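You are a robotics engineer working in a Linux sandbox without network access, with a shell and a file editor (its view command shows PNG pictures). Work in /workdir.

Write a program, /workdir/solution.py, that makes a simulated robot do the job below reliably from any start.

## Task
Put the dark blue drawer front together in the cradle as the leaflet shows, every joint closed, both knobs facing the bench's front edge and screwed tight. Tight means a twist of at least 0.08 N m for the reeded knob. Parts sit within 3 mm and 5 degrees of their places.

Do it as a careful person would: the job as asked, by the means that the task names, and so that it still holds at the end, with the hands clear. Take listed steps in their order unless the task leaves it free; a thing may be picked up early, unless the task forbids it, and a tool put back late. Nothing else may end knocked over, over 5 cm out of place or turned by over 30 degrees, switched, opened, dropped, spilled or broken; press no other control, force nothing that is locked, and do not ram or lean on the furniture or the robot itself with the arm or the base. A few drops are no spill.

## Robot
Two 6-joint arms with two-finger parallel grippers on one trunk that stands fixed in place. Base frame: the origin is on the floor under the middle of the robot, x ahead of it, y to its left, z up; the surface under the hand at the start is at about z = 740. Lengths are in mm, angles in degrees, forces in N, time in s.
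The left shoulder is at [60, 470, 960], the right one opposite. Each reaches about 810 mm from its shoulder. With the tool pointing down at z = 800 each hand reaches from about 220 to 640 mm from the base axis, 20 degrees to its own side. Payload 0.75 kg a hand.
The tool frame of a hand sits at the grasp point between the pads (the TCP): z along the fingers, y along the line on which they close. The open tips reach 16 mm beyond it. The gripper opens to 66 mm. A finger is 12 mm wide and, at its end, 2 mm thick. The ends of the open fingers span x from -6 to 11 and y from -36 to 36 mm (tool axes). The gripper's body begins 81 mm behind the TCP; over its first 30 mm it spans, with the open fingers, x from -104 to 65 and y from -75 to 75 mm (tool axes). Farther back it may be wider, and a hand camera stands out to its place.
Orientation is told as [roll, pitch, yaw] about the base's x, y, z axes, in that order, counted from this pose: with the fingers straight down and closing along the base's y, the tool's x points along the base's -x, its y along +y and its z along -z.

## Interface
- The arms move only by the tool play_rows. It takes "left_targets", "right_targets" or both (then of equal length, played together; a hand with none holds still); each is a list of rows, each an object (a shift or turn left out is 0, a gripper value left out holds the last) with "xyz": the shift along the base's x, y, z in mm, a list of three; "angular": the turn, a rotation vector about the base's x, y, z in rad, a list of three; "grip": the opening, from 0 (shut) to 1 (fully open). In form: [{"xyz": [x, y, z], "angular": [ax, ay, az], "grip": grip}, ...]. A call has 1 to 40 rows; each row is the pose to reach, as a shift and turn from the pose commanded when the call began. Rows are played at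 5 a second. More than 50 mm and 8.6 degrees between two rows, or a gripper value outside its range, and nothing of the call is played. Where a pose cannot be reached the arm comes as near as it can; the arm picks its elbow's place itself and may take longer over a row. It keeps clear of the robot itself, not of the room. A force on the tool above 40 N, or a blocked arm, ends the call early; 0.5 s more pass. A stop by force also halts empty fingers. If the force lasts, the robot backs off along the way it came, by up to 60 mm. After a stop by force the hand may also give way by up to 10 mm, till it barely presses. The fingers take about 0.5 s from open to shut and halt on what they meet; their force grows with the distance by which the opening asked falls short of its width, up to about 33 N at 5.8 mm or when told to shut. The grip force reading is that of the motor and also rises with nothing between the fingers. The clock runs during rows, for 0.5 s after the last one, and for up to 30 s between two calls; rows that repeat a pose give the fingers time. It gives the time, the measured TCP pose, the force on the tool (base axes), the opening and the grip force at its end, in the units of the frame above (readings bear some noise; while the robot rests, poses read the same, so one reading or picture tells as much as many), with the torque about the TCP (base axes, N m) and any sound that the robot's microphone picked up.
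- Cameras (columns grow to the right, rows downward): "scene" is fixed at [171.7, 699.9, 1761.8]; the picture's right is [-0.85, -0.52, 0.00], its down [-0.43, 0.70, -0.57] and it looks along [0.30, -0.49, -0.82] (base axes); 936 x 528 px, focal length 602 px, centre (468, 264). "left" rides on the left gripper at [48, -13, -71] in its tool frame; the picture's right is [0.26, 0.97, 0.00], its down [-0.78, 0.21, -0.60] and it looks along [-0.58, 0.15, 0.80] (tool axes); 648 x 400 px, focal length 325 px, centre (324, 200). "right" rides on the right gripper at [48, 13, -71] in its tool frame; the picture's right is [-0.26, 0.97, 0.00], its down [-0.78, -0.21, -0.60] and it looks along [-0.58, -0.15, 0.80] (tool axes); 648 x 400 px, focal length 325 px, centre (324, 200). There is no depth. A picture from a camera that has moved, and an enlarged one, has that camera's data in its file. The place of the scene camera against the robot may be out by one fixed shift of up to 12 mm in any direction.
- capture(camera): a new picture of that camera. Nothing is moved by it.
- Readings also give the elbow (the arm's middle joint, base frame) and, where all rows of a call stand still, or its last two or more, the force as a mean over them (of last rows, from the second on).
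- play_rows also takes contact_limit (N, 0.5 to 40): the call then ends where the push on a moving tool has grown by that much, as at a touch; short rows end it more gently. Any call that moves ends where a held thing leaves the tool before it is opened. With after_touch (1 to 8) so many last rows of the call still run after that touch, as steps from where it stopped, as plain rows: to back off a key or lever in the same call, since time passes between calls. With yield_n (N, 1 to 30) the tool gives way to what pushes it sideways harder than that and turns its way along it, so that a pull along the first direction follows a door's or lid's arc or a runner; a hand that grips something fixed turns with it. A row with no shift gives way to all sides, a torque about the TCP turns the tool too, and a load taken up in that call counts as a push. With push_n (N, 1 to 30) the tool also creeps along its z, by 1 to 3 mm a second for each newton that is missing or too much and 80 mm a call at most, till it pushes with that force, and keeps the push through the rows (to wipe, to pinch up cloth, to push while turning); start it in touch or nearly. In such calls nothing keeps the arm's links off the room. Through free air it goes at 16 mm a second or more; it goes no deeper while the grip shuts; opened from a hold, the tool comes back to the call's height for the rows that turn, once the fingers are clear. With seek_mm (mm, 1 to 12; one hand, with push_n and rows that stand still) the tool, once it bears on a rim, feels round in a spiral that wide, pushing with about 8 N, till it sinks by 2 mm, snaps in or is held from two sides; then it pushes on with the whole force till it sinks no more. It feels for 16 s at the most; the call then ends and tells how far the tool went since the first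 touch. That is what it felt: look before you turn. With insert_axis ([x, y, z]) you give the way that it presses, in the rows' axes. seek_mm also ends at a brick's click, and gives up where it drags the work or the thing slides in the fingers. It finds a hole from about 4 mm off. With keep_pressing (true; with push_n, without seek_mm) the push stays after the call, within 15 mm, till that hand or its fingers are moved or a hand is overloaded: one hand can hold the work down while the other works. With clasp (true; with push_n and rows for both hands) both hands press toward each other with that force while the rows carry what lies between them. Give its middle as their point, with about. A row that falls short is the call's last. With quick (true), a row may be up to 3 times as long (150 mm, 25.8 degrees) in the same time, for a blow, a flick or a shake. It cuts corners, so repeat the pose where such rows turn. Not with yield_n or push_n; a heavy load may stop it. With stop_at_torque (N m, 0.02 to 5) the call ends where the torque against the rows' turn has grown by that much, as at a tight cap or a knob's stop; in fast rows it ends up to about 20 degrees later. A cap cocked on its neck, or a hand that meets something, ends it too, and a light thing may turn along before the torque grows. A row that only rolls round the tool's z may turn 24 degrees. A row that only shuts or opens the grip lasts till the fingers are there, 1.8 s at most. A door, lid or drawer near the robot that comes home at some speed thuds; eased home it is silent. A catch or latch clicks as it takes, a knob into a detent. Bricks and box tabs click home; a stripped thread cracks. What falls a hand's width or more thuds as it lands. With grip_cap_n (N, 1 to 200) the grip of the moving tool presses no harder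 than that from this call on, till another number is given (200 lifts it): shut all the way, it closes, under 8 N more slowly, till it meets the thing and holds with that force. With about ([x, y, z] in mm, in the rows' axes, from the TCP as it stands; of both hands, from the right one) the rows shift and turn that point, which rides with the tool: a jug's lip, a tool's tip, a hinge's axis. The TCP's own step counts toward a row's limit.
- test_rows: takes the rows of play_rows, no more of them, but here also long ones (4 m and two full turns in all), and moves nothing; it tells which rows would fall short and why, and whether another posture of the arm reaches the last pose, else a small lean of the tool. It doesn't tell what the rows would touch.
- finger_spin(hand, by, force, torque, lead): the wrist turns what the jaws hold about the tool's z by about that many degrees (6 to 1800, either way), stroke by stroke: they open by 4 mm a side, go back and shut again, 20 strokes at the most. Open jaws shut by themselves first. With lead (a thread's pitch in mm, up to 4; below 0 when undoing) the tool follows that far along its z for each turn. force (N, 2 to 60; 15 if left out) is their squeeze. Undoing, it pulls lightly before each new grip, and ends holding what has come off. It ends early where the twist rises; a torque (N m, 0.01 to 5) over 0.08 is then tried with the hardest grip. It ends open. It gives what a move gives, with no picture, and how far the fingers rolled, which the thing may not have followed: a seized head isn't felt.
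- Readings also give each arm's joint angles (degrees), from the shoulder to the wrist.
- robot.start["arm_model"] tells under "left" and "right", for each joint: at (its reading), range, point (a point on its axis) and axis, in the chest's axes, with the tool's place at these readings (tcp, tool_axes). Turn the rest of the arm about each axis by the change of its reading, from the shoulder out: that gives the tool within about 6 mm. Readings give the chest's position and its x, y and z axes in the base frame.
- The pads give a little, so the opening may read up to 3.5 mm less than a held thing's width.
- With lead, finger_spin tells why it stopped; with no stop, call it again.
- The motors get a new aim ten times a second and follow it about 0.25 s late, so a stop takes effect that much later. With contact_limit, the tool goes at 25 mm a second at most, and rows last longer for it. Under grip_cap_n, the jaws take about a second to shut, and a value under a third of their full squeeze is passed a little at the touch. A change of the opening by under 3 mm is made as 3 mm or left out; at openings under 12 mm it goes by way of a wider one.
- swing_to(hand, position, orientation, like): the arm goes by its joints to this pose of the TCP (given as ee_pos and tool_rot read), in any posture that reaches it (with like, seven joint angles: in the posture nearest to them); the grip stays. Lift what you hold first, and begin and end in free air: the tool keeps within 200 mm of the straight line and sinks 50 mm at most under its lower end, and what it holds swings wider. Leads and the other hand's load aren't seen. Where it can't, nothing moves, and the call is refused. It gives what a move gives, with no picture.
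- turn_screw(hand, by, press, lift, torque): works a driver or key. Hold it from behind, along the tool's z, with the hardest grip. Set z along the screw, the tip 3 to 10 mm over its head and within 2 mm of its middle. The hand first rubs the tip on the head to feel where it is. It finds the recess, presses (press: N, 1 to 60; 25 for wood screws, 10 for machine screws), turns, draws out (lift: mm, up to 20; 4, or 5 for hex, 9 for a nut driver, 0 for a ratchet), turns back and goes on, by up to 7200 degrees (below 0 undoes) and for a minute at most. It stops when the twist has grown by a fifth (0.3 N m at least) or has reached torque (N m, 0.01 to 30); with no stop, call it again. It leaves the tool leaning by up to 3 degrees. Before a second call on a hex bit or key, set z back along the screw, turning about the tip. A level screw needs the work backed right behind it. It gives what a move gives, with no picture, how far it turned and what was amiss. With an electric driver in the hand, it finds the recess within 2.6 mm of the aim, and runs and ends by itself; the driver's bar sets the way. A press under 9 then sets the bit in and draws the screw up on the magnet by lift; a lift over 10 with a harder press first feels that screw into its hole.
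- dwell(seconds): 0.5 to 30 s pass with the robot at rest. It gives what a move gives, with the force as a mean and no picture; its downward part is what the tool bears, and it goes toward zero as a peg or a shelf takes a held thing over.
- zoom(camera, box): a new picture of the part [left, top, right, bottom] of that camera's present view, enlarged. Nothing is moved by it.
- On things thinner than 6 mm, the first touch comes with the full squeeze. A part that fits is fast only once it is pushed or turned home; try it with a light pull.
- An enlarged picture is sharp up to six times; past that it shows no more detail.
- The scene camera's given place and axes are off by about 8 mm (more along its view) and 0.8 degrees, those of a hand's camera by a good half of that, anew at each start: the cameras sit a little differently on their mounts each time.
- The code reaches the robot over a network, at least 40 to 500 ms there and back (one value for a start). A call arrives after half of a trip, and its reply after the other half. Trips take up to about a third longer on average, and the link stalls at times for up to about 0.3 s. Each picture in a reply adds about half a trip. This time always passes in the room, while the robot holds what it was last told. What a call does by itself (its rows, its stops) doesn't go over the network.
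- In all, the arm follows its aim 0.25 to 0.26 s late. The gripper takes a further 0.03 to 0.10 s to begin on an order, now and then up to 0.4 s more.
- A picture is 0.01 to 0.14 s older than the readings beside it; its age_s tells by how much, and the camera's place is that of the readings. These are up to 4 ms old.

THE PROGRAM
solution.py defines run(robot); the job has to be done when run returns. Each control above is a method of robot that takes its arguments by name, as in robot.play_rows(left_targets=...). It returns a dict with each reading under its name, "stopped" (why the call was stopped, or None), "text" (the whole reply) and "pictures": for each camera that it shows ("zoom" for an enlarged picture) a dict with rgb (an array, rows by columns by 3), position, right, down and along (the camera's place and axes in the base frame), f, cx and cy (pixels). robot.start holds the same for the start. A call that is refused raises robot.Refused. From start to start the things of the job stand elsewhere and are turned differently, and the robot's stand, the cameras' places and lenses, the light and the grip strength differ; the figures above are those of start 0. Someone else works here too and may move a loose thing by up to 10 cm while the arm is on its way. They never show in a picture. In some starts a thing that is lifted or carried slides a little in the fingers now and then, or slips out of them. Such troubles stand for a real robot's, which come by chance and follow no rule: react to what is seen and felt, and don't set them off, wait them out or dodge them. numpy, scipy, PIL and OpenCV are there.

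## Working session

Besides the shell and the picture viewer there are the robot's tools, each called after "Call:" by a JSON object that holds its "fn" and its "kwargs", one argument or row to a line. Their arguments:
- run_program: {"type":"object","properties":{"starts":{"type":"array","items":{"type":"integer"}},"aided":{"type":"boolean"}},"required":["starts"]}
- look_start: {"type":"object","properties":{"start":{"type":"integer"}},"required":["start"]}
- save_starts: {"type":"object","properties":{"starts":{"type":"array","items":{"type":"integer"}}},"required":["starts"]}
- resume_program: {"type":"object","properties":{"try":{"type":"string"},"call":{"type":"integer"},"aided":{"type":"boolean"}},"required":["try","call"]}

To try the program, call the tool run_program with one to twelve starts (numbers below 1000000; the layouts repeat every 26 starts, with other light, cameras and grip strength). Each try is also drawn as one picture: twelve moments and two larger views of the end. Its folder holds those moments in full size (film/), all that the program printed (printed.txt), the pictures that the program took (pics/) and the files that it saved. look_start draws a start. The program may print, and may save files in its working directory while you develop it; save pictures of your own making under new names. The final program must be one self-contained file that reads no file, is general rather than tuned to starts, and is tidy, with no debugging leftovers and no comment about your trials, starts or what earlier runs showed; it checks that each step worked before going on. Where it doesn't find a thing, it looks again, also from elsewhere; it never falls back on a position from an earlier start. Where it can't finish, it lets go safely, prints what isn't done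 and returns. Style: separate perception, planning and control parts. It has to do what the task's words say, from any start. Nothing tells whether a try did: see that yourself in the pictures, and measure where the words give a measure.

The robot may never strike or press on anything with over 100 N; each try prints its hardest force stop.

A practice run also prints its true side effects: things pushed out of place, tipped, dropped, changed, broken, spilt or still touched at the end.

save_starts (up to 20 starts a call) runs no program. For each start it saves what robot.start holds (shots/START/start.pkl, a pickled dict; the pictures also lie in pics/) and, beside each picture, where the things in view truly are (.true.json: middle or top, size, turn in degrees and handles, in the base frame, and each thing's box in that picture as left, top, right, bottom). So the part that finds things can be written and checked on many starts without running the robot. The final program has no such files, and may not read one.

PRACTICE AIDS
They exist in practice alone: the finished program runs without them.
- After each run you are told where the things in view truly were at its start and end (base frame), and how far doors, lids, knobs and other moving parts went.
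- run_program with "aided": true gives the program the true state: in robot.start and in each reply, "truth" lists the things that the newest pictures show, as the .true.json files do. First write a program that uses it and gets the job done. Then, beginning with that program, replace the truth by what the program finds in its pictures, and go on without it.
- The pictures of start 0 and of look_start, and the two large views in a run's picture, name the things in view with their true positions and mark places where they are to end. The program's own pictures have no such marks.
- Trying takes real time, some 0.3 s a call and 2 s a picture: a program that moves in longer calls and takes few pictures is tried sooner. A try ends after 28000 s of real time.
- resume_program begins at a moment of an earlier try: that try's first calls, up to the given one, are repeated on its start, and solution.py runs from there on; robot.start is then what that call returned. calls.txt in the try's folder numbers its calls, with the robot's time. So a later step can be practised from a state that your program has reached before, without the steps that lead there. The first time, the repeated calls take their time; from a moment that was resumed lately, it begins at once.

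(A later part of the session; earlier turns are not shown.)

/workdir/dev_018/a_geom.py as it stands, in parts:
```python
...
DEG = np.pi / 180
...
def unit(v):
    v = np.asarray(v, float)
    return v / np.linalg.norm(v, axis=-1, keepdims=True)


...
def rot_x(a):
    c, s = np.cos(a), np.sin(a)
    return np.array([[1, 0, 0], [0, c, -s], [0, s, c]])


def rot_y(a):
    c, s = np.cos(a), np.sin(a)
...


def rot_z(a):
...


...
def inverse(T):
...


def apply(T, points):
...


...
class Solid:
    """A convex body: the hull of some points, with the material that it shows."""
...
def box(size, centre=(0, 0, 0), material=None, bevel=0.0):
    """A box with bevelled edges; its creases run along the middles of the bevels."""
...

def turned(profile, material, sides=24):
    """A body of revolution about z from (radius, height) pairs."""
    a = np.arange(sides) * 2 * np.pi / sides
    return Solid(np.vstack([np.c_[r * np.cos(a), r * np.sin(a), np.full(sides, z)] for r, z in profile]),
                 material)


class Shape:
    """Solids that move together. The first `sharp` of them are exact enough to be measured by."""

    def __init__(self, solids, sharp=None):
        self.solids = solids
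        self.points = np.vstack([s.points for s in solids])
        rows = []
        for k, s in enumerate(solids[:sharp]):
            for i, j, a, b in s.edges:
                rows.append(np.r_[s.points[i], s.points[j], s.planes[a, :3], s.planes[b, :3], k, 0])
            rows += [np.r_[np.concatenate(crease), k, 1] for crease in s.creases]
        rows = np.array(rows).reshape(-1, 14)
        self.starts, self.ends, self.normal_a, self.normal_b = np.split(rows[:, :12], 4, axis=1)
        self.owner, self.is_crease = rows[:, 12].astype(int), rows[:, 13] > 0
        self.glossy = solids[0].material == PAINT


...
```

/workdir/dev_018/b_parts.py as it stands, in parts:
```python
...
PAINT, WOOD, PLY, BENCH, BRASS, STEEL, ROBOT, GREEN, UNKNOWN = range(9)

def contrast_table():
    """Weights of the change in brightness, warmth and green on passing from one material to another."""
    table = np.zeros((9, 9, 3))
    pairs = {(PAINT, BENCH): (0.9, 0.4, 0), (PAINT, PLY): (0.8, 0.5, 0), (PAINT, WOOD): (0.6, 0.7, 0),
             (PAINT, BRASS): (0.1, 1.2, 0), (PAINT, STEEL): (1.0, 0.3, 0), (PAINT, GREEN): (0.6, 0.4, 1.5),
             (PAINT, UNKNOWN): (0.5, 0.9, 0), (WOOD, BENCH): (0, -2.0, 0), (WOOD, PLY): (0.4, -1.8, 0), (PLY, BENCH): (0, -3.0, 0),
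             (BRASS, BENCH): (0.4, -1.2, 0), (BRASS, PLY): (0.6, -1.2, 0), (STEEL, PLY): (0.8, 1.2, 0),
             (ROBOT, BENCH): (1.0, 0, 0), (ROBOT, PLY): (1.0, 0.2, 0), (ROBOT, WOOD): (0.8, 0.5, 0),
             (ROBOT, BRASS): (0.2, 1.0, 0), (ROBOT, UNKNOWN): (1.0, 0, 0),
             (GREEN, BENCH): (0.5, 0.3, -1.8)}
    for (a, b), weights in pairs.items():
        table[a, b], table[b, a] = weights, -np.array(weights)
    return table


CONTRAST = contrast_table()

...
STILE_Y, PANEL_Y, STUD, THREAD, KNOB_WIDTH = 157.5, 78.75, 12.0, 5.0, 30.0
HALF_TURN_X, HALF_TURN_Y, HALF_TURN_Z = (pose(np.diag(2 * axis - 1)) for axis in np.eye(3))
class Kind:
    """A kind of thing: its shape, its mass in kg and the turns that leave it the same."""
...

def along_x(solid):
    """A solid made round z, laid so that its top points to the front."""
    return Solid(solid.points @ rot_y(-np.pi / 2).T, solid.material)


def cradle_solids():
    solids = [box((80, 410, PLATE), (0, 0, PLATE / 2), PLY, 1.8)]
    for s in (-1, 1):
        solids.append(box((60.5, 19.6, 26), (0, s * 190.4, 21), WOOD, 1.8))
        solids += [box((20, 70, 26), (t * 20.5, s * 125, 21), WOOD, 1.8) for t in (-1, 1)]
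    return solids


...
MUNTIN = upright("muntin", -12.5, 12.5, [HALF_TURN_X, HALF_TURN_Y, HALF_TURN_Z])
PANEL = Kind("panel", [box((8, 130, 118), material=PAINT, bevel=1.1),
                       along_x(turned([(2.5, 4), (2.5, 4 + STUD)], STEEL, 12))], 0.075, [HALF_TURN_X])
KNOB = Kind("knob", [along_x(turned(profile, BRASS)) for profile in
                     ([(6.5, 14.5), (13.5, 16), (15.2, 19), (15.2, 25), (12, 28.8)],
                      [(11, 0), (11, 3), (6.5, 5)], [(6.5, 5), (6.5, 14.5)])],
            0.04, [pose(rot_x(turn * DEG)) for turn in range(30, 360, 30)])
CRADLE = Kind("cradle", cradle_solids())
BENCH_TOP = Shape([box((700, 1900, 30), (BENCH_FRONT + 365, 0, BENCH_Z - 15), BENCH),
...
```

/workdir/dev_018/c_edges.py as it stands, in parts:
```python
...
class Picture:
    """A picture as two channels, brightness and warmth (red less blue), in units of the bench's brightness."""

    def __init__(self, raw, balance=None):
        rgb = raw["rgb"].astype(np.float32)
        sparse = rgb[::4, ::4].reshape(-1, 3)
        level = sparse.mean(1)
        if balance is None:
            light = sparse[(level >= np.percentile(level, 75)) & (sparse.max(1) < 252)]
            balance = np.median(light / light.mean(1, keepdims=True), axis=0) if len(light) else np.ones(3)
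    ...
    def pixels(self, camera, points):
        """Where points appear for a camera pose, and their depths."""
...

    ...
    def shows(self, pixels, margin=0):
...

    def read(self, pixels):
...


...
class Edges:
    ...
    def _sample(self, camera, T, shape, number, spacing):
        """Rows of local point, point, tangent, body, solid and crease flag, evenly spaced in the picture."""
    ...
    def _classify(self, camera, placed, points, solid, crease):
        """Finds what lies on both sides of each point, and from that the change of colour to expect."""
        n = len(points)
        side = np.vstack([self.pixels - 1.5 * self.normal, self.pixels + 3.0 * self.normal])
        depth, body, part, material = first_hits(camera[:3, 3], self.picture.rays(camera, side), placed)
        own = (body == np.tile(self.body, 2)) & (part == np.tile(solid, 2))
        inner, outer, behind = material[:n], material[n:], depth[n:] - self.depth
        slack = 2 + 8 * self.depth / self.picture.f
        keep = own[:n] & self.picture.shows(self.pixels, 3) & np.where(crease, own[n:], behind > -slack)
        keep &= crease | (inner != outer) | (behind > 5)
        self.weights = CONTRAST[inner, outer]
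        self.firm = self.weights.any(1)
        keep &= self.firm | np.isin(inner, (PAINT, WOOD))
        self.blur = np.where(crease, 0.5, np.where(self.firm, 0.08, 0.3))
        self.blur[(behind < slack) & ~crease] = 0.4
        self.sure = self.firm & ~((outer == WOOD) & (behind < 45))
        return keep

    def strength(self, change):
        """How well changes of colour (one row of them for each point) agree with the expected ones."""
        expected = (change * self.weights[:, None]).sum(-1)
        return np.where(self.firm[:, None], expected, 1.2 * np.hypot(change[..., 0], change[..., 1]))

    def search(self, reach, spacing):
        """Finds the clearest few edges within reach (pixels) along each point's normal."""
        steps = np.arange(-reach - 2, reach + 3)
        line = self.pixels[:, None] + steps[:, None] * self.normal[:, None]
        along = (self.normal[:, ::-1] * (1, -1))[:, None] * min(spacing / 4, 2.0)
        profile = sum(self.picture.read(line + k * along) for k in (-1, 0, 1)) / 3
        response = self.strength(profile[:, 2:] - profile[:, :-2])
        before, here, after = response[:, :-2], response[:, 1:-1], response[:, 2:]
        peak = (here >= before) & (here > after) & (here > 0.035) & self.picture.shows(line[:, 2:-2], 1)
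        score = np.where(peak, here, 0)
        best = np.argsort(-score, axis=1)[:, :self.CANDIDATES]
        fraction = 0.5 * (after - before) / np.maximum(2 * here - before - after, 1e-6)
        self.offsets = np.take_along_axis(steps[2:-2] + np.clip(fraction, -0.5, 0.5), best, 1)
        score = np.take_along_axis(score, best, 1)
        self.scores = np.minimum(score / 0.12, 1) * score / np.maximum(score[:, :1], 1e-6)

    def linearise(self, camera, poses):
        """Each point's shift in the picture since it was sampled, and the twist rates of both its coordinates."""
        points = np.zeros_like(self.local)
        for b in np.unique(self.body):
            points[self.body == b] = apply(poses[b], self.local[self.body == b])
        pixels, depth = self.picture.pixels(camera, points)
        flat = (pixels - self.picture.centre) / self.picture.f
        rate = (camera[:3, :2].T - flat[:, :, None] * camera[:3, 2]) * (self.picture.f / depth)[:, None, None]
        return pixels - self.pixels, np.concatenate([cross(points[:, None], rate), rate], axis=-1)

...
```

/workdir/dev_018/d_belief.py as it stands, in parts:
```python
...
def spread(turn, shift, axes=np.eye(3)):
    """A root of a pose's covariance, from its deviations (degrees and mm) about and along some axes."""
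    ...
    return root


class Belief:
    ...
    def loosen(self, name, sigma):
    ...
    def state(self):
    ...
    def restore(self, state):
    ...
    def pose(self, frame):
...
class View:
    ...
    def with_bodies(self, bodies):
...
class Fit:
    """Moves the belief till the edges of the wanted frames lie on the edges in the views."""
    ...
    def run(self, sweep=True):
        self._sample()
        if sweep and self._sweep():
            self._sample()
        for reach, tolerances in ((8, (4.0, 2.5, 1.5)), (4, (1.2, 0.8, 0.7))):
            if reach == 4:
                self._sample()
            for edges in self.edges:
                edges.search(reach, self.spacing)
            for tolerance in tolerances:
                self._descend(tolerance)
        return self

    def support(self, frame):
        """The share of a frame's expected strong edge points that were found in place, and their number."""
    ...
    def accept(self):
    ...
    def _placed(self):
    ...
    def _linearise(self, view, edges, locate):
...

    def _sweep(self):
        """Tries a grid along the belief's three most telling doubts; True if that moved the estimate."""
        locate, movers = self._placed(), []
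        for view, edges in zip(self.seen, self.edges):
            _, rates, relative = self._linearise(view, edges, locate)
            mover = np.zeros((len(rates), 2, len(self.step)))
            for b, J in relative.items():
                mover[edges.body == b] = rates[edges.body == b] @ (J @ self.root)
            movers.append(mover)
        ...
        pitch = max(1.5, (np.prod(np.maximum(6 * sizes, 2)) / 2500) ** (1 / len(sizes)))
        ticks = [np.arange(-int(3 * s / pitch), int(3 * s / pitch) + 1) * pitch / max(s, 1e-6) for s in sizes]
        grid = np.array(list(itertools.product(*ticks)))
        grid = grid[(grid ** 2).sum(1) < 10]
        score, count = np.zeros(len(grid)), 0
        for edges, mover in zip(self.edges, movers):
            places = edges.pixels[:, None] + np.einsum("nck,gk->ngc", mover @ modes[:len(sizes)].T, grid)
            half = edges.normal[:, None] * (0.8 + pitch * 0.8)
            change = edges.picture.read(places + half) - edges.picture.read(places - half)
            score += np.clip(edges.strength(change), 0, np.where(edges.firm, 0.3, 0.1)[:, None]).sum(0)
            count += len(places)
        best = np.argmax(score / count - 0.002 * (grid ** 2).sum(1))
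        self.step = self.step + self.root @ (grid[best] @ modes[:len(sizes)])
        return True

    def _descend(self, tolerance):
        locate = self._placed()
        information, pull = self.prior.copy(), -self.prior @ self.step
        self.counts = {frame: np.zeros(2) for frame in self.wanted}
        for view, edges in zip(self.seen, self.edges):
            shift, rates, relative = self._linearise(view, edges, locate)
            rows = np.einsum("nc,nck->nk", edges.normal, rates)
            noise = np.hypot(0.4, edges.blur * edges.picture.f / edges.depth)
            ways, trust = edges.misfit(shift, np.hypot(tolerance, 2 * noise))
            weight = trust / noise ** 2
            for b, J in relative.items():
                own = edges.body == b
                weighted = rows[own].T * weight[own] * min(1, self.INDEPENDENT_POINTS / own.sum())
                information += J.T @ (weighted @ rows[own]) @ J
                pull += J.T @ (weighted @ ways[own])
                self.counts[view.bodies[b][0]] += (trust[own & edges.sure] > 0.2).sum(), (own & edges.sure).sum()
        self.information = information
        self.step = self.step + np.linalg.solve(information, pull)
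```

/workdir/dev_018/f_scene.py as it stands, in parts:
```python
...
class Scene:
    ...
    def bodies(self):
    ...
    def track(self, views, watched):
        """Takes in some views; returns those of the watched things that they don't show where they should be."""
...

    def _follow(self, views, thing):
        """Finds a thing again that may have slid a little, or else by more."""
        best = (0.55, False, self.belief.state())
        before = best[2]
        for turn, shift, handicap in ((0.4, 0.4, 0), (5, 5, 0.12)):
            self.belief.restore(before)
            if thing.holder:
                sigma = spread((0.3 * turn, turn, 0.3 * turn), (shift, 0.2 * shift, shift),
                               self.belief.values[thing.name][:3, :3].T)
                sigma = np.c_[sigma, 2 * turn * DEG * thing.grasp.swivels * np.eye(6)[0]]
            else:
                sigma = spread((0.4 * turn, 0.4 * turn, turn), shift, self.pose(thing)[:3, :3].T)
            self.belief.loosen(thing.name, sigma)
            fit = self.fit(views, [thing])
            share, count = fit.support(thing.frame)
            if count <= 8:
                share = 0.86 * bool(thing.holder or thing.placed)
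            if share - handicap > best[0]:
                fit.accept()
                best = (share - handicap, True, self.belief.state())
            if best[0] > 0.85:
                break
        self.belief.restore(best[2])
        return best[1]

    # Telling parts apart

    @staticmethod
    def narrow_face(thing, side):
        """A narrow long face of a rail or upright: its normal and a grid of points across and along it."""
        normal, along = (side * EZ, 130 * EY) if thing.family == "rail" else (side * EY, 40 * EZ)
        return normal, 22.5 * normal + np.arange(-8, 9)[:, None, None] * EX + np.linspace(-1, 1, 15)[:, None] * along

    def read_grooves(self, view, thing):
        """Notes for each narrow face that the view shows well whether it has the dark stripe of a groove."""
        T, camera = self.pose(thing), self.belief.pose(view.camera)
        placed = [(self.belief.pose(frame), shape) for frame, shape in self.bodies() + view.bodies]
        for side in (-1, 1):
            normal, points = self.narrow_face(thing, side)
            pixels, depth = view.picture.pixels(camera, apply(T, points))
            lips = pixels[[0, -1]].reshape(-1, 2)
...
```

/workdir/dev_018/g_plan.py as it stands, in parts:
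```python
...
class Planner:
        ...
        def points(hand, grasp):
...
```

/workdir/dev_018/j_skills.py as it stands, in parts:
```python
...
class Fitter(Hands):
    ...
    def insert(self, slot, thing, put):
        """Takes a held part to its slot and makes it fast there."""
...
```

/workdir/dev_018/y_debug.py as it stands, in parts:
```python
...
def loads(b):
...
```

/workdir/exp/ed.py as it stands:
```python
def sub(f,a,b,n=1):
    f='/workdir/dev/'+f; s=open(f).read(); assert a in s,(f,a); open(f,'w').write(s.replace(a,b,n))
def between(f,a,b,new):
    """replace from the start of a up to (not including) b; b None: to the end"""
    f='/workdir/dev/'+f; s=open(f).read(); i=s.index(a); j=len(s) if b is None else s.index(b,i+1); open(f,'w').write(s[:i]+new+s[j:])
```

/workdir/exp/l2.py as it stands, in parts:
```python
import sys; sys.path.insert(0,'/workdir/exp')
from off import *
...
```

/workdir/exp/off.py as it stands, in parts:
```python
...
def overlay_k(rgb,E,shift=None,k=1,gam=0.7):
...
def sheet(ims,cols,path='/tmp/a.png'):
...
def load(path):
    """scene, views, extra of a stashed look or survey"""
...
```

```bash
cd /workdir; cat > /tmp/e1.py <<'EOF'
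import sys; sys.path.insert(0,'/workdir/exp')
from ed import *
between('b_parts.py','def contrast_table','CONTRAST = ','''def contrast_table():
    """Weights of the relative change in brightness, warmth and green on passing from one material to another."""
    table = np.zeros((9, 9, 3))
    pairs = {(PAINT, BENCH): (0.37, 0.58, 0.1), (PAINT, PLY): (0.38, 0.71, 0.14), (PAINT, WOOD): (0.2, 1.0, 0.22),
             (PAINT, BRASS): (0.06, 0.72, 0.64), (PAINT, STEEL): (0.36, 1.23, 0.35), (PAINT, GREEN): (0.33, 0.46, 0.81),
             (PAINT, ROBOT): (0.16, 2.07, 0.37), (PAINT, UNKNOWN): (0.27, 0.84, 0.42),
             (WOOD, BENCH): (-0.08, -1.82, -1.1), (WOOD, PLY): (0.13, -2.09, 0.36), (PLY, BENCH): (-0.67, -3.47, -2.05),
             (BRASS, BENCH): (-0.04, -0.97, 0), (BRASS, PLY): (0, -1.0, 0), (STEEL, PLY): (0.4, 1.0, 0),
             (ROBOT, BENCH): (0.5, 0, 0), (ROBOT, PLY): (0.5, 0.1, 0), (ROBOT, WOOD): (0.41, 1.23, 0.27),
             (ROBOT, BRASS): (-0.04, 1.59, -1.22), (ROBOT, UNKNOWN): (0.5, 0, 0)}
    for (a, b), weights in pairs.items():
        table[a, b], table[b, a] = weights, -np.array(weights)
    return table


''')
sub('c_edges.py','''    """A picture as two channels, brightness and warmth (red less blue), in units of the bench's brightness."""''',
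 '''    """A picture as brightness, warmth (red less blue) and green, in units of the bench's brightness."""''')
sub('c_edges.py','''        self.sure = self.firm & ~((outer == WOOD) & (behind < 45))
''','''        self.sure = self.firm & (outer != ROBOT) & ~((outer == WOOD) & (behind < 45)) & ((inner != ROBOT) | (outer != PAINT))
''')
between('c_edges.py','    def strength','    def search','''    def strength(self, change, level):
        """How well changes of colour about some levels (one row of each for each point) agree with the expected ones."""
        light = level[..., :1] + 0.08
        change = change / light
        change[..., 1:] -= change[..., :1] * level[..., 1:] / light
        expected = np.einsum("nkc,nc->nk", change, self.weights)
        return np.where(self.firm[:, None], expected, np.hypot(0.6 * change[..., 0], change[..., 1]))

''')
between('c_edges.py','        steps = np.arange(-reach - 2','    def linearise','''        steps = np.arange(-reach - 4, reach + 5)
        line = self.pixels[:, None] + steps[:, None] * self.normal[:, None]
        along = (self.normal[:, ::-1] * (1, -1))[:, None] * min(spacing / 4, 2.0)
        profile = sum(self.picture.read(line + k * along) for k in (-1, 0, 1)) / 3
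        response = self.strength(profile[:, 4:-2] - profile[:, 2:-4], (profile[:, 6:] + profile[:, :-6]) / 2)
        before, here, after = response[:, :-2], response[:, 1:-1], response[:, 2:]
        peak = (here >= before) & (here > after) & (here > 0.04) & self.picture.shows(line[:, 4:-4], 1)
        score = np.where(peak, here, 0)
        best = np.argsort(-score, axis=1)[:, :self.CANDIDATES]
        fraction = 0.5 * (after - before) / np.maximum(2 * here - before - after, 1e-6)
        self.offsets = np.take_along_axis(steps[4:-4] + np.clip(fraction, -0.5, 0.5), best, 1)
        score = np.take_along_axis(score, best, 1)
        self.scores = np.minimum(score / 0.14, 1) * score / np.maximum(score[:, :1], 1e-6)

''')
sub('d_belief.py','''            change = edges.picture.read(places + half) - edges.picture.read(places - half)
            score += np.clip(edges.strength(change), 0, np.where(edges.firm, 0.3, 0.1)[:, None]).sum(0)''',
'''            outer, inner = edges.picture.read(places + half), edges.picture.read(places - half)
            strength = edges.strength(outer - inner, (outer + inner) / 2)
            score += np.clip(strength, 0, np.where(edges.firm, 0.3, 0.1)[:, None]).sum(0)''')
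EOF
python3 /tmp/e1.py; cat > reg.sh <<'EOF'
#!/bin/bash
# reg.sh tag: tracking regression over batch 018
cd /workdir; (python3 exp/l2.py runs/018_start{0,1,10,12,13,17} > /tmp/${1}1.txt 2>&1 &  python3 exp/l2.py runs/018_start{2,20,23,4,6,9} > /tmp/${1}2.txt 2>&1; wait); grep -h mean /tmp/${1}?.txt | awk '{printf "%s:%s ", substr($1,15), $4}'; echo; cat /tmp/${1}?.txt | grep -c LOST; cat /tmp/${1}?.txt | wc -l
EOF
chmod +x reg.sh; time ./reg.sh va; grep -h LOST /tmp/base?.txt; echo; grep -h LOST /tmp/va?.txt
```

```text
0:0.922 1:0.916 10:0.946 12:0.923 13:0.921 17:0.967 2:0.967 20:0.965 23:0.861 4:0.948 6:0.861 9:0.914 
19
111
_start0/look0231 panel 24 loose LOST 0.33/42 d0.0/0.0
_start0/look0521 knob 56 held LOST 0.61/36 d0.0/0.0
_start0/look0576 knob 56 held LOST 0.58/38 d0.0/0.0
_start1/look0241 panel 43 held LOST 0.04/79 d0.0/0.0
_start1/look0244 panel 43 held LOST 0.02/66 d0.0/0.0
_start1/look0247 panel 43 held LOST 0.03/66 d0.0/0.0
_start1/look0250 panel 43 held LOST 0.03/69 d0.0/0.0
_start1/look0252 panel 43 held LOST 0.03/69 d0.0/0.0
_start1/look0257 panel 43 loose LOST 0.06/63 d0.0/0.0
start10/look0446 knob 46 held LOST 0.41/29 d0.0/0.0
start10/look0501 knob 46 placed LOST 0.50/76 d0.1/0.3
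start12/look0432 knob 60 held LOST 0.50/52 d0.0/0.0
start12/look0439 knob 60 held LOST 0.42/72 d0.0/0.0
start12/look0446 knob 60 held LOST 0.45/56 d0.0/0.0
start12/look0565 knob 60 held LOST 0.36/22 d0.0/0.0
start12/look0568 knob 60 held LOST 0.36/22 d0.0/0.0
start12/look0571 knob 60 held LOST 0.36/22 d0.0/0.0
start13/look0194 upright 97 held LOST 0.44/41 d0.2/0.1
start13/look0197 upright 97 held LOST 0.36/47 d0.1/0.0
start13/look0200 upright 97 held LOST 0.45/44 d0.0/0.0
start23/look0071 upright 26 loose LOST 0.05/75 d0.1/0.0
start23/look0194 upright 33 placed LOST 0.04/77 d0.0/0.0
start23/look0199 upright 33 placed LOST 0.00/56 d0.0/0.0
start23/look0216 upright 33 placed LOST 0.00/60 d0.0/0.0
start23/look0233 upright 33 placed LOST 0.00/62 d0.0/0.0
_start6/look0032 panel 12 held LOST 0.04/75 d0.0/0.0
_start6/look0034 panel 12 held LOST 0.05/75 d0.0/0.0
_start6/look0039 panel 12 loose LOST 0.20/71 d0.0/0.0

_start0/look0231 panel 24 loose LOST 0.33/42 d0.0/0.0
_start1/look0241 panel 43 held LOST 0.04/79 d0.0/0.0
_start1/look0244 panel 43 held LOST 0.02/66 d0.0/0.0
_start1/look0247 panel 43 held LOST 0.02/66 d0.0/0.0
_start1/look0250 panel 43 held LOST 0.01/69 d0.0/0.0
_start1/look0252 panel 43 held LOST 0.00/69 d0.0/0.0
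_start1/look0257 panel 43 loose LOST 0.10/63 d0.0/0.0
start12/look0432 knob 60 held LOST 0.30/40 d0.0/0.0
start12/look0439 knob 60 held LOST 0.30/57 d0.0/0.0
start12/look0446 knob 60 held LOST 0.45/42 d0.0/0.0
start13/look0197 upright 97 held LOST 0.50/42 d0.1/0.0
start23/look0071 upright 26 loose LOST 0.05/75 d0.1/0.0
start23/look0194 upright 33 placed LOST 0.03/74 d0.0/0.0
start23/look0199 upright 33 placed LOST 0.00/55 d0.0/0.0
start23/look0216 upright 33 placed LOST 0.02/59 d0.0/0.0
start23/look0233 upright 33 placed LOST 0.00/60 d0.0/0.0
_start6/look0032 panel 12 held LOST 0.04/75 d0.0/0.0
_start6/look0034 panel 12 held LOST 0.04/75 d0.0/0.0
_start6/look0039 panel 12 loose LOST 0.20/71 d0.0/0.0
real	1m11.528s
user	1m43.797s
sys	0m1.556s
```

```bash
cd /workdir; cat > /tmp/e1.py <<'EOF'
import sys; sys.path.insert(0,'/workdir/exp')
from ed import *
sub('d_belief.py','''        if sweep and self._sweep():
            self._sample()
''','''        if sweep and self._sweep([[0, 1, 2]], 50):
            self._sample()
            self._sweep([[k] for k in range(6)], 97)
            self._sample()
''')
between('d_belief.py','    def _sweep','    def _descend','''    def _sweep(self, groups, percentile):
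        """Tries a grid along each group of the belief's most telling doubts; False if they are too small for that.

        A grid is fine enough for the given percentile of the points.
        """
        locate, movers = self._placed(), []
        for view, edges in zip(self.seen, self.edges):
            _, rates, relative = self._linearise(view, edges, locate)
            mover = np.zeros((len(rates), 2, len(self.step)))
            for b, J in relative.items():
                mover[edges.body == b] = rates[edges.body == b] @ (J @ self.root)
            movers.append(mover)
        if sum(map(len, movers)) < 6:
            return False
        across = np.vstack([np.einsum("nc,nck->nk", e.normal, m) for e, m in zip(self.edges, movers)])
        modes = np.linalg.svd(across, full_matrices=False)[2][:6]
        moves = np.abs(across @ modes.T)
        sizes = np.maximum(np.percentile(moves, percentile, axis=0), np.sqrt((moves ** 2).mean(0))) + 1e-6
        if sizes.max() < 2:
            return False
        start, best = modes @ np.linalg.solve(self.root, self.step), np.zeros(6)
        for group in groups:
            pitch = max(1.5, (np.prod(np.maximum(6 * sizes[group], 2)) / 2500) ** (1 / len(group)))
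            ticks = [np.arange(-int(3 * s / pitch), int(3 * s / pitch) + 1) * pitch / s if k in group else [best[k]]
                     for k, s in enumerate(sizes)]
            grid = np.array(list(itertools.product(*ticks)))
            grid = grid[(grid[:, group] ** 2).sum(1) < 10]
            score = sum(edges.agreement(np.einsum("nck,gk->ngc", mover @ modes.T, grid), 0.8 + pitch * 0.8)
                        for edges, mover in zip(self.edges, movers))
            best = grid[np.argmax(score / len(across) - 0.002 * ((grid + start) ** 2).sum(1))]
        self.step = self.step + self.root @ (best @ modes)
        return True

''')
sub('c_edges.py','''    def search(self''','''    def agreement(self, shifts, width):
        """How well all points together lie on edges of some width, for each column of their shifts."""
        places, half = self.pixels[:, None] + shifts, self.normal[:, None] * width
        outer, inner = self.picture.read(places + half), self.picture.read(places - half)
        return np.clip(self.strength(outer - inner, (outer + inner) / 2), 0, np.where(self.firm, 0.3, 0.1)[:, None]).sum(0)

    def search(self''')
between('f_scene.py','    def _follow','    # Telling parts apart','''    def _follow(self, views, thing):
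        """Finds a thing again that may have slid a little, slid by more, or been turned."""
        before, usual = self.belief.state(), None
        best = (0.35 if thing.holder else 0.5, None)
        for start, size, handicap, enough in self._guesses(thing):
            if best[0] > enough:
                break
            self.belief.values[thing.name] = before[0][thing.name] @ start
            self.belief.loosen(thing.name, self._slide_doubt(thing, size))
            fit = self.fit(views, [thing])
            found, expected = fit.counts[thing.frame]
            usual = expected if usual is None else usual
            score = found / max(expected, usual, 1) - handicap * (1 + 30 / (found + 10))
            if usual <= 8:
                score = bool(thing.holder or thing.placed) - handicap
            if score > best[0]:
                fit.accept()
                best = (score, self.belief.state())
            self.belief.restore(before)
        self.belief.restore(best[1] or before)
        return bool(best[1])

    def _guesses(self, thing):
        """Where a thing may be: a move in its axes, a doubt, a handicap, and the score that makes the guess needless."""
        yield np.eye(4), 0.4, 0, 1
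        yield np.eye(4), 5, 0.045, 0.93
        if thing.holder:
            grasp = inverse(self.belief.values[thing.name])
            pivots = [grasp] + [pose(rot_z(np.pi / 2))] * thing.grasp.swivels
        else:
            pivots = [pose(R, grasp_end) for R in (np.eye(3), rot_x(np.pi / 2), rot_z(np.pi / 2)) for grasp_end in [np.zeros(3)]]
        for angle, pivot in itertools.product((15, -15, 30, -30, 45, -45)[:6 if thing.holder else 2], pivots):
            yield pivot @ pose(rot_y(angle * DEG)) @ inverse(pivot), 5, 0.15, 0.6

    def _slide_doubt(self, thing, size):
        if not thing.holder:
            return spread((0.4 * size, 0.4 * size, size), size, self.pose(thing)[:3, :3].T)
        root = spread((0.3 * size, size, 0.3 * size), (size, 0.2 * size, size), self.belief.values[thing.name][:3, :3].T)
        return np.c_[root, 2 * size * DEG * thing.grasp.swivels * np.eye(6)[0]]

''')
EOF
python3 /tmp/e1.py; time ./reg.sh vb; grep -h LOST /tmp/vb?.txt
```

```text
0:0.924 1:0.957 10:0.944 12:0.927 13:0.919 17:0.967 2:0.967 20:0.962 23:0.931 4:0.952 6:0.948 9:0.917 
3
116
_start0/look0231 panel 24 loose LOST 0.33/42 d0.0/0.0
start23/look0071 upright 26 loose LOST 0.05/75 d0.1/0.0
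_start6/look0039 panel 12 loose LOST 0.20/71 d0.0/0.0
real	1m35.738s
user	2m11.189s
sys	0m2.232s
```

```bash
cd /workdir; cat /tmp/vb?.txt | grep -v mean | cut -c1-70 | paste - - | column -t -s$'\t'
```

```text
bash: column: command not found
```

```bash
cd /workdir; cat /tmp/vb?.txt | grep -v mean | sed 's/_*start//; s/look//' | cut -c1-70 | paste - - - 
```

```text
0/0075 rail 12 placed  0.97/65 d4.9/0.8	0/0118 upright 46 held  1.00/48 d3.5/1.8	0/0231 panel 24 loose LOST 0.33/42 d0.0/0.0
0/0368 knob 60 loose  0.80/30 d3.6/9.8	0/0370 knob 60 loose  0.72/40 d0.7/0.5	0/0375 knob 60 held  0.79/33 d2.4/5.6
0/0400 knob 60 held  0.83/65 d6.6/0.6	0/0497 knob 56 loose  1.00/26 d0.2/3.1	0/0521 knob 56 held  0.68/31 d1.9/0.9
0/0534 knob 56 loose  0.91/22 d2.3/4.8	0/0549 knob 56 loose  0.72/25 d1.1/0.3	0/0552 knob 56 loose  0.96/24 d1.5/7.8
0/0576 knob 56 held  0.68/28 d2.9/2.5	0/0579 knob 56 held  0.64/28 d3.3/2.6	0/0671 knob 56 held  0.89/27 d7.9/1.0
0/0678 knob 56 loose  0.92/26 d3.4/2.1	0/0681 knob 56 loose  0.97/29 d2.8/6.7	0/0683 knob 56 loose  0.97/33 d2.6/3.1
0/0697 knob 56 loose  1.00/28 d1.9/5.1	0/0716 knob 56 loose  0.91/23 d2.6/5.0	0/0719 knob 56 loose  0.92/25 d2.9/4.8
0/0755 knob 56 loose  0.97/29 d3.7/5.3	1/0241 panel 43 held  0.90/77 d0.7/22.7	1/0244 panel 43 held  0.98/46 d0.9/25.0
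1/0247 panel 43 held  0.98/46 d0.9/25.0	1/0250 panel 43 held  1.00/49 d0.8/25.2	1/0252 panel 43 held  1.00/49 d0.8/25.3
1/0257 panel 43 loose  0.98/54 d1.4/25.3	1/0367 rail 7 held  0.99/146 d4.7/2.1	1/0472 rail 7 held  0.70/104 d0.2/0.3
10/0026 panel 19 held  0.98/58 d1.4/5.6	10/0152 upright 54 held  1.00/69 d3.3/2.3	10/0344 knob 56 loose  0.69/29 d0.4/0.1
10/0409 knob 56 placed  0.69/70 d1.3/1.7	10/0435 knob 46 loose  0.74/31 d0.3/0.1	10/0446 knob 46 held  0.87/23 d1.3/3.7
10/0449 knob 46 held  0.91/22 d1.1/3.6	10/0488 knob 46 placed  0.73/52 d1.3/2.0	10/0501 knob 46 placed  0.73/56 d1.2/2.2
12/0049 rail 21 held  0.91/123 d2.0/3.3	12/0222 panel 12 placed  1.00/33 d3.7/1.9	12/0411 rail 9 placed  0.72/129 d2.3/0.9
12/0414 knob 60 loose  1.00/24 d3.1/4.1	12/0421 knob 60 held  0.68/31 d2.2/2.1	12/0424 knob 60 held  0.94/18 d2.1/6.6
12/0429 knob 60 held  0.67/27 d0.5/1.0	12/0432 knob 60 held  0.58/45 d4.2/2.2	12/0435 knob 60 held  0.74/19 d1.6/3.0
12/0439 knob 60 held  0.70/46 d4.9/7.7	12/0442 knob 60 held  0.74/19 d0.5/0.8	12/0446 knob 60 held  0.67/36 d4.6/7.6
12/0450 knob 60 held  0.65/26 d0.4/0.4	12/0452 knob 60 held  0.62/26 d0.2/0.5	12/0491 knob 19 held  0.63/59 d0.3/0.5
12/0554 knob 60 loose  1.00/29 d2.6/5.4	12/0565 knob 60 held  0.88/16 d2.5/3.7	12/0568 knob 60 held  0.94/16 d1.1/3.8
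12/0571 knob 60 held  0.82/17 d3.5/4.0	13/0013 rail 40 loose  0.97/108 d3.4/0.7	13/0054 rail 40 held  1.00/80 d11.2/3.0
13/0058 rail 40 held  0.73/123 d5.4/1.6	13/0064 rail 40 held  0.73/123 d1.1/0.1	13/0069 rail 40 held  0.74/120 d0.5/0.1
13/0075 rail 40 held  0.67/72 d0.6/0.4	13/0194 upright 97 held  0.54/37 d0.5/0.2	13/0197 upright 97 held  0.66/41 d1.3/1.5
17/0215 panel 13 held  0.97/40 d0.6/3.3	23/0024 panel 17 held  1.00/77 d1.0/4.3	23/0063 rail 14 held  0.70/99 d1.5/1.5
23/0071 upright 26 loose LOST 0.05/75 d0.1/0.0	23/0189 upright 33 held  0.82/107 d1.1/5.5	23/0194 upright 33 placed  0.88/83 d16.3/17.1
23/0199 upright 33 placed  0.98/54 d17.6/17.0	23/0216 upright 33 placed  0.98/53 d16.3/16.8	23/0233 upright 33 placed  1.00/53 d15.9/16.7
4/0030 rail 10 held  0.85/71 d5.3/4.4	4/0113 upright 32 held  0.87/31 d5.9/4.5	4/0155 upright 19 held  1.00/47 d9.8/4.0
4/0187 panel 49 held  1.00/55 d7.7/14.5	6/0032 panel 12 held  1.00/56 d0.8/42.8	6/0034 panel 12 held  0.98/56 d1.2/42.8
6/0039 panel 12 loose LOST 0.20/71 d0.0/0.0	9/0301 knob 51 loose  0.88/26 d1.9/6.6	9/0303 knob 51 loose  0.78/37 d1.0/4.4
9/0381 knob 55 loose  0.71/31 d1.7/0.5	9/0398 knob 55 loose  0.73/30 d1.5/0.1	9/0401 knob 55 loose  0.97/32 d1.3/7.7
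9/0403 knob 55 loose  0.95/37 d0.9/3.4	9/0420 knob 55 loose  0.68/28 d0.3/0.9	9/0435 knob 55 loose  0.90/31 d3.8/4.5
9/0438 knob 55 loose  0.90/30 d1.7/4.0	9/0453 knob 55 loose  0.90/30 d2.9/3.8	9/0512 knob 55 loose  0.72/39 d0.4/0.4
9/0530 knob 55 loose  0.74/39 d0.6/0.1	9/0543 knob 55 loose  0.93/28 d3.4/1.4	9/0561 knob 55 loose  0.90/30 d2.8/5.9
9/0564 knob 55 loose  0.71/28 d0.3/0.4	9/0597 knob 55 loose  0.93/30 d3.3/4.4	9/0606 knob 55 held  0.72/32 d2.5/2.5
9/0608 knob 55 held  0.90/31 d1.7/4.1	9/0610 knob 55 held  0.73/30 d0.3/0.4	9/0615 knob 55 loose  0.87/30 d3.1/0.9
9/0697 knob 55 held  1.00/31 d2.4/4.2	9/0706 knob 55 loose  0.93/30 d3.9/4.9	
```

```bash
cd /workdir; cat > exp/l3.py <<'EOF'
# crops round the watched thing: before tracking | after, for several looks
import sys; sys.path.insert(0,'/workdir/exp')
from off import *
ims=[]; R=int(os.environ.get('R',110)); K=float(os.environ.get('K',2))
for a in sys.argv[1:]:
    s,n=a.split('/'); S,V,W=load('/workdir/runs/%s_start%s/look%s.pkl'%(os.environ.get('RUN','018'),s,n)); t=W[0]
    for phase in (0,1):
        if phase: print(a,S.track(V,W))
        for v in V[:int(os.environ.get('NV',1))]:
            f=Fit(S.belief,[v.with_bodies(S.bodies())],[t.frame]); f._sample()
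            for e in f.edges: e.search(4,9)
            im=overlay_k(v.picture.rgb,f.edges,k=K,gam=0.6)
            if not phase:
                c=v.picture.pixels(S.belief.pose(v.camera),apply(S.pose(t),t.kind.probes.mean(0)))[0]; v.c=((c*K)-R*K/2).astype(int).clip(0)
            ims.append(im[v.c[1]:v.c[1]+int(R*K),v.c[0]:v.c[0]+int(R*K)])
sheet(ims,int(os.environ.get('COLS',4)))
EOF
R=150 K=2.4 python3 exp/l3.py 0/0400 0/0671 9/0435 12/0432 12/0424 9/0401
```

```text
0/0400 []
0/0671 []
9/0435 []
12/0432 []
12/0424 []
9/0401 []
```

View /tmp/a.png

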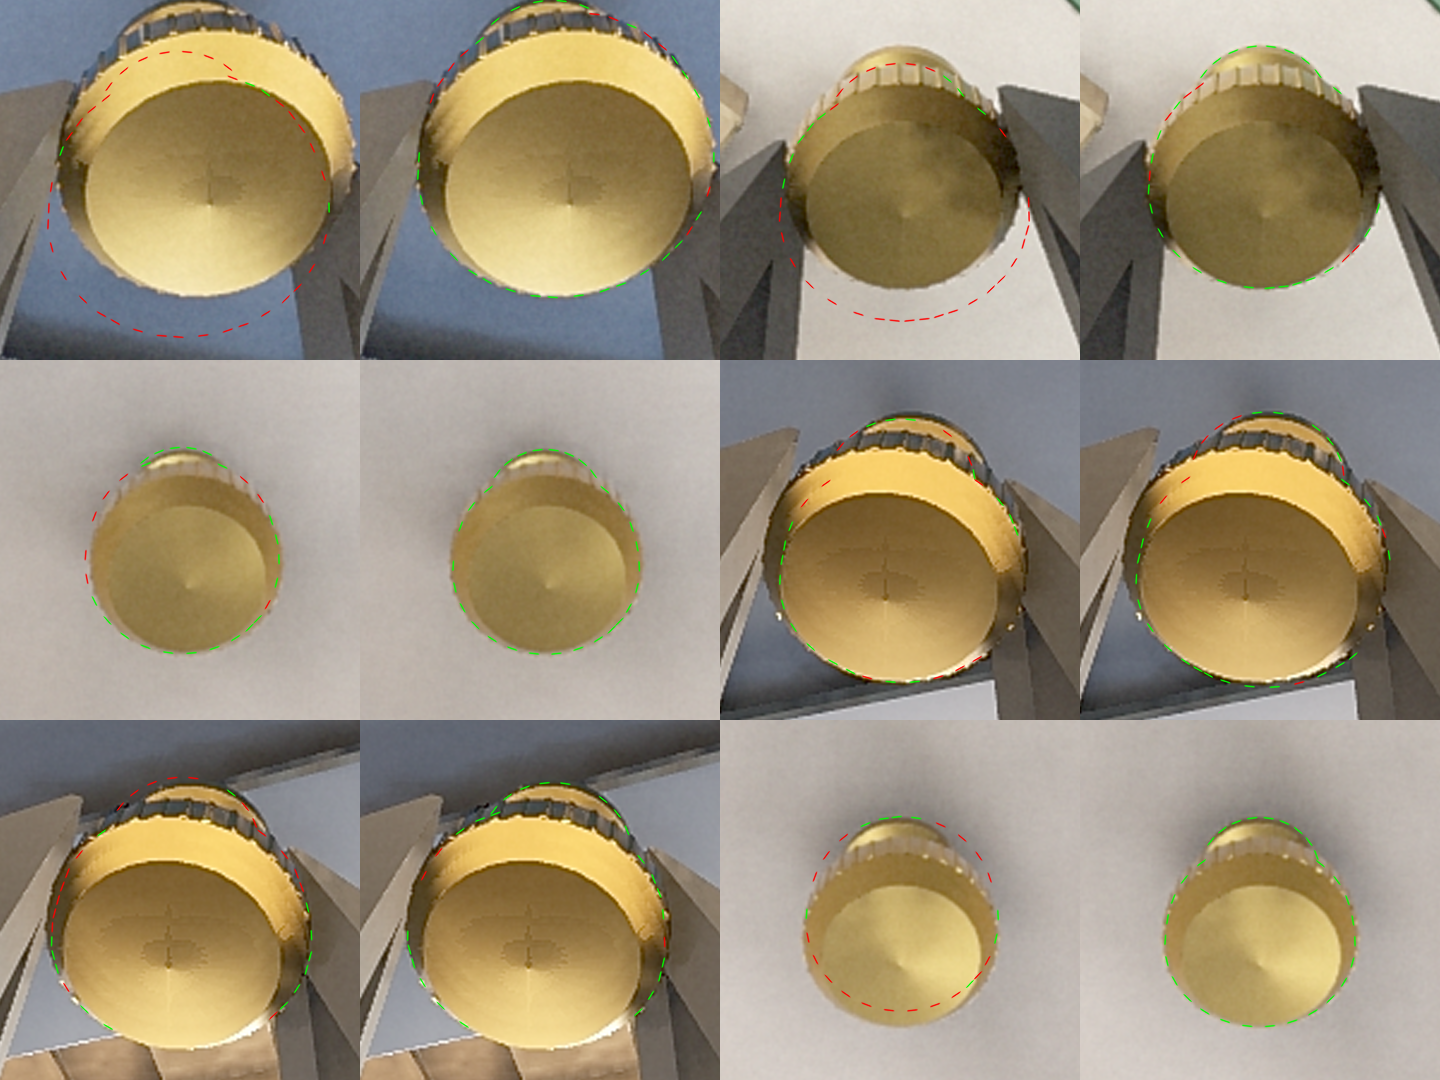

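```bash
cd /workdir; cat > exp/k2.py <<'EOF'
import sys; sys.path.insert(0,'/workdir/exp')
from off import *
rs=np.arange(9,17,0.1); zs=np.arange(22,32,0.1); a=np.arange(0,360,6)*DEG; tot=np.zeros((len(rs),len(zs))); n=0
for f in sorted(glob.glob('/workdir/runs/018*/look*.pkl')):
    S,V,W=loads(open(f,'rb').read())
    if W[0].kind is not KNOB: continue
    S,V,W=load(f); t=W[0]
    if S.track(V,W): continue
    sh,c=S.fit(V,[t],False).support(t.frame)
    if sh<0.85 or c<20: continue
    v=V[0]; cam=S.belief.pose(v.camera); T=S.pose(t)
    def P(dr): 
        r=rs[:,None,None]+dr; pts=np.stack(np.broadcast_arrays(-zs[None,:,None],r*np.cos(a),r*np.sin(a)),-1); return v.picture.pixels(cam,apply(T,pts))[0].reshape(-1,len(a),2)
    o,i=v.picture.read(P(0.35)),v.picture.read(P(-0.35)); L=(o[...,:1]+i[...,:1])/2+0.08; ch=(o-i)/L
    tot+=np.clip(np.hypot(ch[...,0],ch[...,1]),0,0.3).mean(1).reshape(len(rs),len(zs)); n+=1
tot/=n; print(n); im=(255*(tot-tot.min())/np.ptp(tot)).astype(np.uint8); cv2.imwrite('/tmp/a.png',cv2.resize(im,None,fx=6,fy=6))
for lo,hi in ((9,13.3),(13.3,17)):
    m=np.where(((rs>lo)&(rs<hi))[:,None],tot,0); i,j=np.unravel_index(m.argmax(),m.shape); print(rs[i],zs[j],m.max())
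EOF
python3 exp/k2.py
```

```text
183
12.199999999999989 28.900000000000098 0.2133774451219319
15.299999999999978 24.70000000000004 0.2422945144397965
```

View /tmp/a.png

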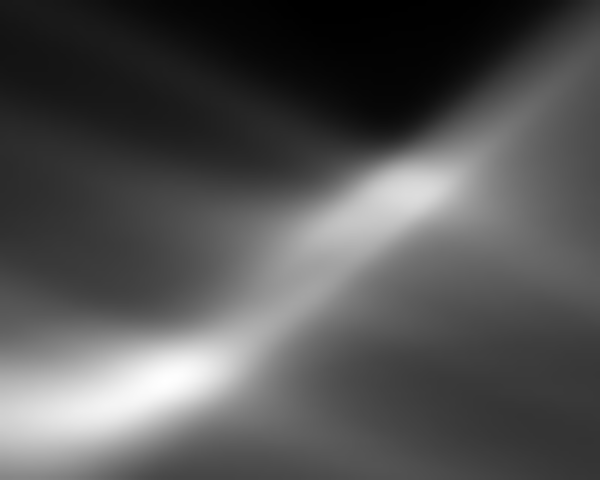

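```bash
cd /workdir; cat > /tmp/e1.py <<'EOF'
import sys; sys.path.insert(0,'/workdir/exp')
from ed import *
between('a_geom.py','def turned','class Shape','''def turned(profile, material, sides=24, rims=()):
    """A body of revolution from (radius, height) pairs, with its top toward -x; the pairs numbered in rims are creases."""
    def ring(radius, height, phase):
        a = (np.arange(sides) + phase) * 2 * np.pi / sides
        return np.c_[np.full(sides, -height), radius * np.cos(a), radius * np.sin(a)]

    slopes = unit(np.diff([*profile, (0, profile[-1][1])], axis=0))
    creases = [crease for k in rims for crease in zip(ring(*profile[k], 0), ring(*profile[k], 1),
                                                      *(ring(up, -out, 0.5) for out, up in slopes[k - 1:k + 1]))]
    return Solid(np.vstack([ring(*pair, 0) for pair in profile]), material, creases)


''')
between('b_parts.py','def along_x','def cradle_solids','')
between('b_parts.py','PANEL = Kind','CRADLE = ','''PANEL = Kind("panel", [box((8, 130, 118), material=PAINT, bevel=1.1), turned([(2.5, 4), (2.5, 4 + STUD)], STEEL, 12)],
             0.075, [HALF_TURN_X])
KNOB = Kind("knob", [turned([(6.5, 14.5), (13.5, 16), (15.3, 19), (15.3, 24.8), (12.2, 28.9)], BRASS, rims=(3, 4)),
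                     turned([(11, 0), (11, 3), (6.5, 5)], BRASS), turned([(6.5, 5), (6.5, 14.5)], BRASS)],
            0.04, [pose(rot_x(turn * DEG)) for turn in range(30, 360, 30)])
''')
sub('c_edges.py','''        self.firm = self.weights.any(1)
        keep &= self.firm | np.isin(inner, (PAINT, WOOD))
        self.blur = np.where(crease, 0.5, np.where(self.firm, 0.08, 0.3))
''','''        self.firm = self.weights.any(1) | (crease & (inner == BRASS))
        keep &= self.firm | np.isin(inner, (PAINT, WOOD))
        self.blur = np.where(self.firm, np.where(inner == BRASS, 0.15, 0.08), np.where(crease, 0.5, 0.3))
''')
sub('c_edges.py','''np.where(self.firm[:, None], expected, np.hypot''','''np.where(self.weights.any(1)[:, None], expected, np.hypot''')
EOF
python3 /tmp/e1.py; R=150 K=2.4 python3 exp/l3.py 12/0429 12/0432 12/0439 12/0452 12/0491 10/0409; ./reg.sh vc;  cat /tmp/vc?.txt | grep -v mean | grep knob | sed 's/_*start//; s/look//' | cut -c1-70 | paste - - - 
```

```text
12/0429 []
12/0432 []
12/0439 []
12/0452 []
12/0491 []
10/0409 []
0:0.922 1:0.958 10:0.955 12:0.939 13:0.924 17:0.969 2:0.967 20:0.961 23:0.932 4:0.952 6:0.949 9:0.915 
3
117
0/0400 knob 60 held  0.90/110 d6.6/0.8	0/0497 knob 56 loose  1.00/44 d0.1/3.5	0/0521 knob 56 held  0.73/59 d2.0/0.9
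0/0552 knob 56 loose  0.91/43 d0.4/7.7	0/0554 knob 56 loose  0.91/58 d0.2/4.8	0/0570 knob 56 loose  0.73/45 d0.5/0.9
0/0576 knob 56 held  0.93/54 d4.2/8.0	0/0579 knob 56 held  0.91/54 d4.4/8.4	0/0581 knob 56 held  0.91/54 d1.4/5.2
0/0595 knob 56 held  0.95/56 d1.7/3.4	0/0622 knob 56 loose  0.73/45 d1.0/0.3	0/0650 knob 56 held  0.91/57 d1.2/3.1
0/0652 knob 56 held  0.89/56 d1.1/3.1	0/0654 knob 56 held  0.84/56 d1.2/3.1	0/0671 knob 56 held  0.91/55 d7.3/0.8
0/0678 knob 56 loose  0.74/43 d1.2/0.3	0/0681 knob 56 loose  0.82/50 d2.4/4.7	0/0683 knob 56 loose  0.84/64 d1.1/5.8
0/0690 knob 56 held  0.96/54 d2.4/5.2	0/0692 knob 56 held  0.96/54 d2.1/5.4	0/0703 knob 56 loose  0.86/58 d2.2/7.4
0/0707 knob 56 held  0.95/57 d1.1/4.0	0/0709 knob 56 held  0.91/56 d1.7/4.5	0/0711 knob 56 held  0.95/56 d2.2/4.5
0/0735 knob 56 loose  0.71/49 d1.1/0.8	0/0738 knob 56 loose  0.74/46 d0.6/0.8	0/0746 knob 56 held  0.91/57 d3.6/7.1
0/0750 knob 56 held  0.96/57 d0.5/3.3	0/0755 knob 56 loose  0.71/49 d1.3/0.7	10/0346 knob 56 loose  0.84/57 d1.1/3.7
10/0501 knob 46 placed  0.74/105 d1.3/1.4	12/0416 knob 60 loose  0.80/65 d1.8/4.0	12/0421 knob 60 held  0.96/55 d5.1/8.3
12/0424 knob 60 held  0.75/53 d1.8/6.5	12/0429 knob 60 held  0.79/71 d4.3/8.3	12/0432 knob 60 held  0.61/83 d4.3/7.8
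12/0435 knob 60 held  0.85/52 d2.9/9.4	12/0439 knob 60 held  0.88/88 d4.9/9.2	12/0442 knob 60 held  0.77/52 d3.6/10.0
12/0446 knob 60 held  0.40/90 d0.3/0.2	12/0450 knob 60 held  0.98/60 d4.4/9.5	12/0452 knob 60 held  0.97/59 d3.8/9.4
12/0474 knob 19 loose  0.73/56 d0.3/0.4	12/0516 knob 19 placed  0.71/102 d2.3/1.7	9/0303 knob 51 loose  0.84/70 d1.5/3.9
9/0307 knob 51 held  0.94/65 d1.7/4.0	9/0401 knob 55 loose  0.87/54 d2.3/5.0	9/0403 knob 55 loose  0.89/64 d0.9/3.2
9/0471 knob 55 loose  0.68/53 d1.1/0.1	9/0474 knob 55 loose  0.69/51 d1.0/5.0	9/0489 knob 55 loose  0.69/51 d0.9/0.4
9/0492 knob 55 loose  0.68/53 d0.9/0.8	9/0507 knob 55 loose  0.74/53 d1.4/0.4	9/0525 knob 55 loose  0.74/53 d1.1/0.4
9/0528 knob 55 loose  0.75/52 d0.8/3.0	9/0534 knob 55 held  0.97/58 d1.4/3.2	9/0543 knob 55 loose  0.74/53 d1.4/0.1
9/0597 knob 55 loose  0.72/53 d1.6/0.3	9/0606 knob 55 held  0.97/58 d2.9/4.7	9/0618 knob 55 loose  0.74/53 d0.9/0.9
9/0651 knob 55 loose  0.73/51 d1.2/0.4	9/0654 knob 55 loose  0.74/53 d0.8/1.3	9/0688 knob 55 loose  0.72/53 d0.8/0.1
9/0691 knob 55 loose  0.72/53 d1.0/0.7	9/0697 knob 55 held  1.00/58 d2.2/4.4	9/0706 knob 55 loose  0.74/53 d2.0/0.6
```

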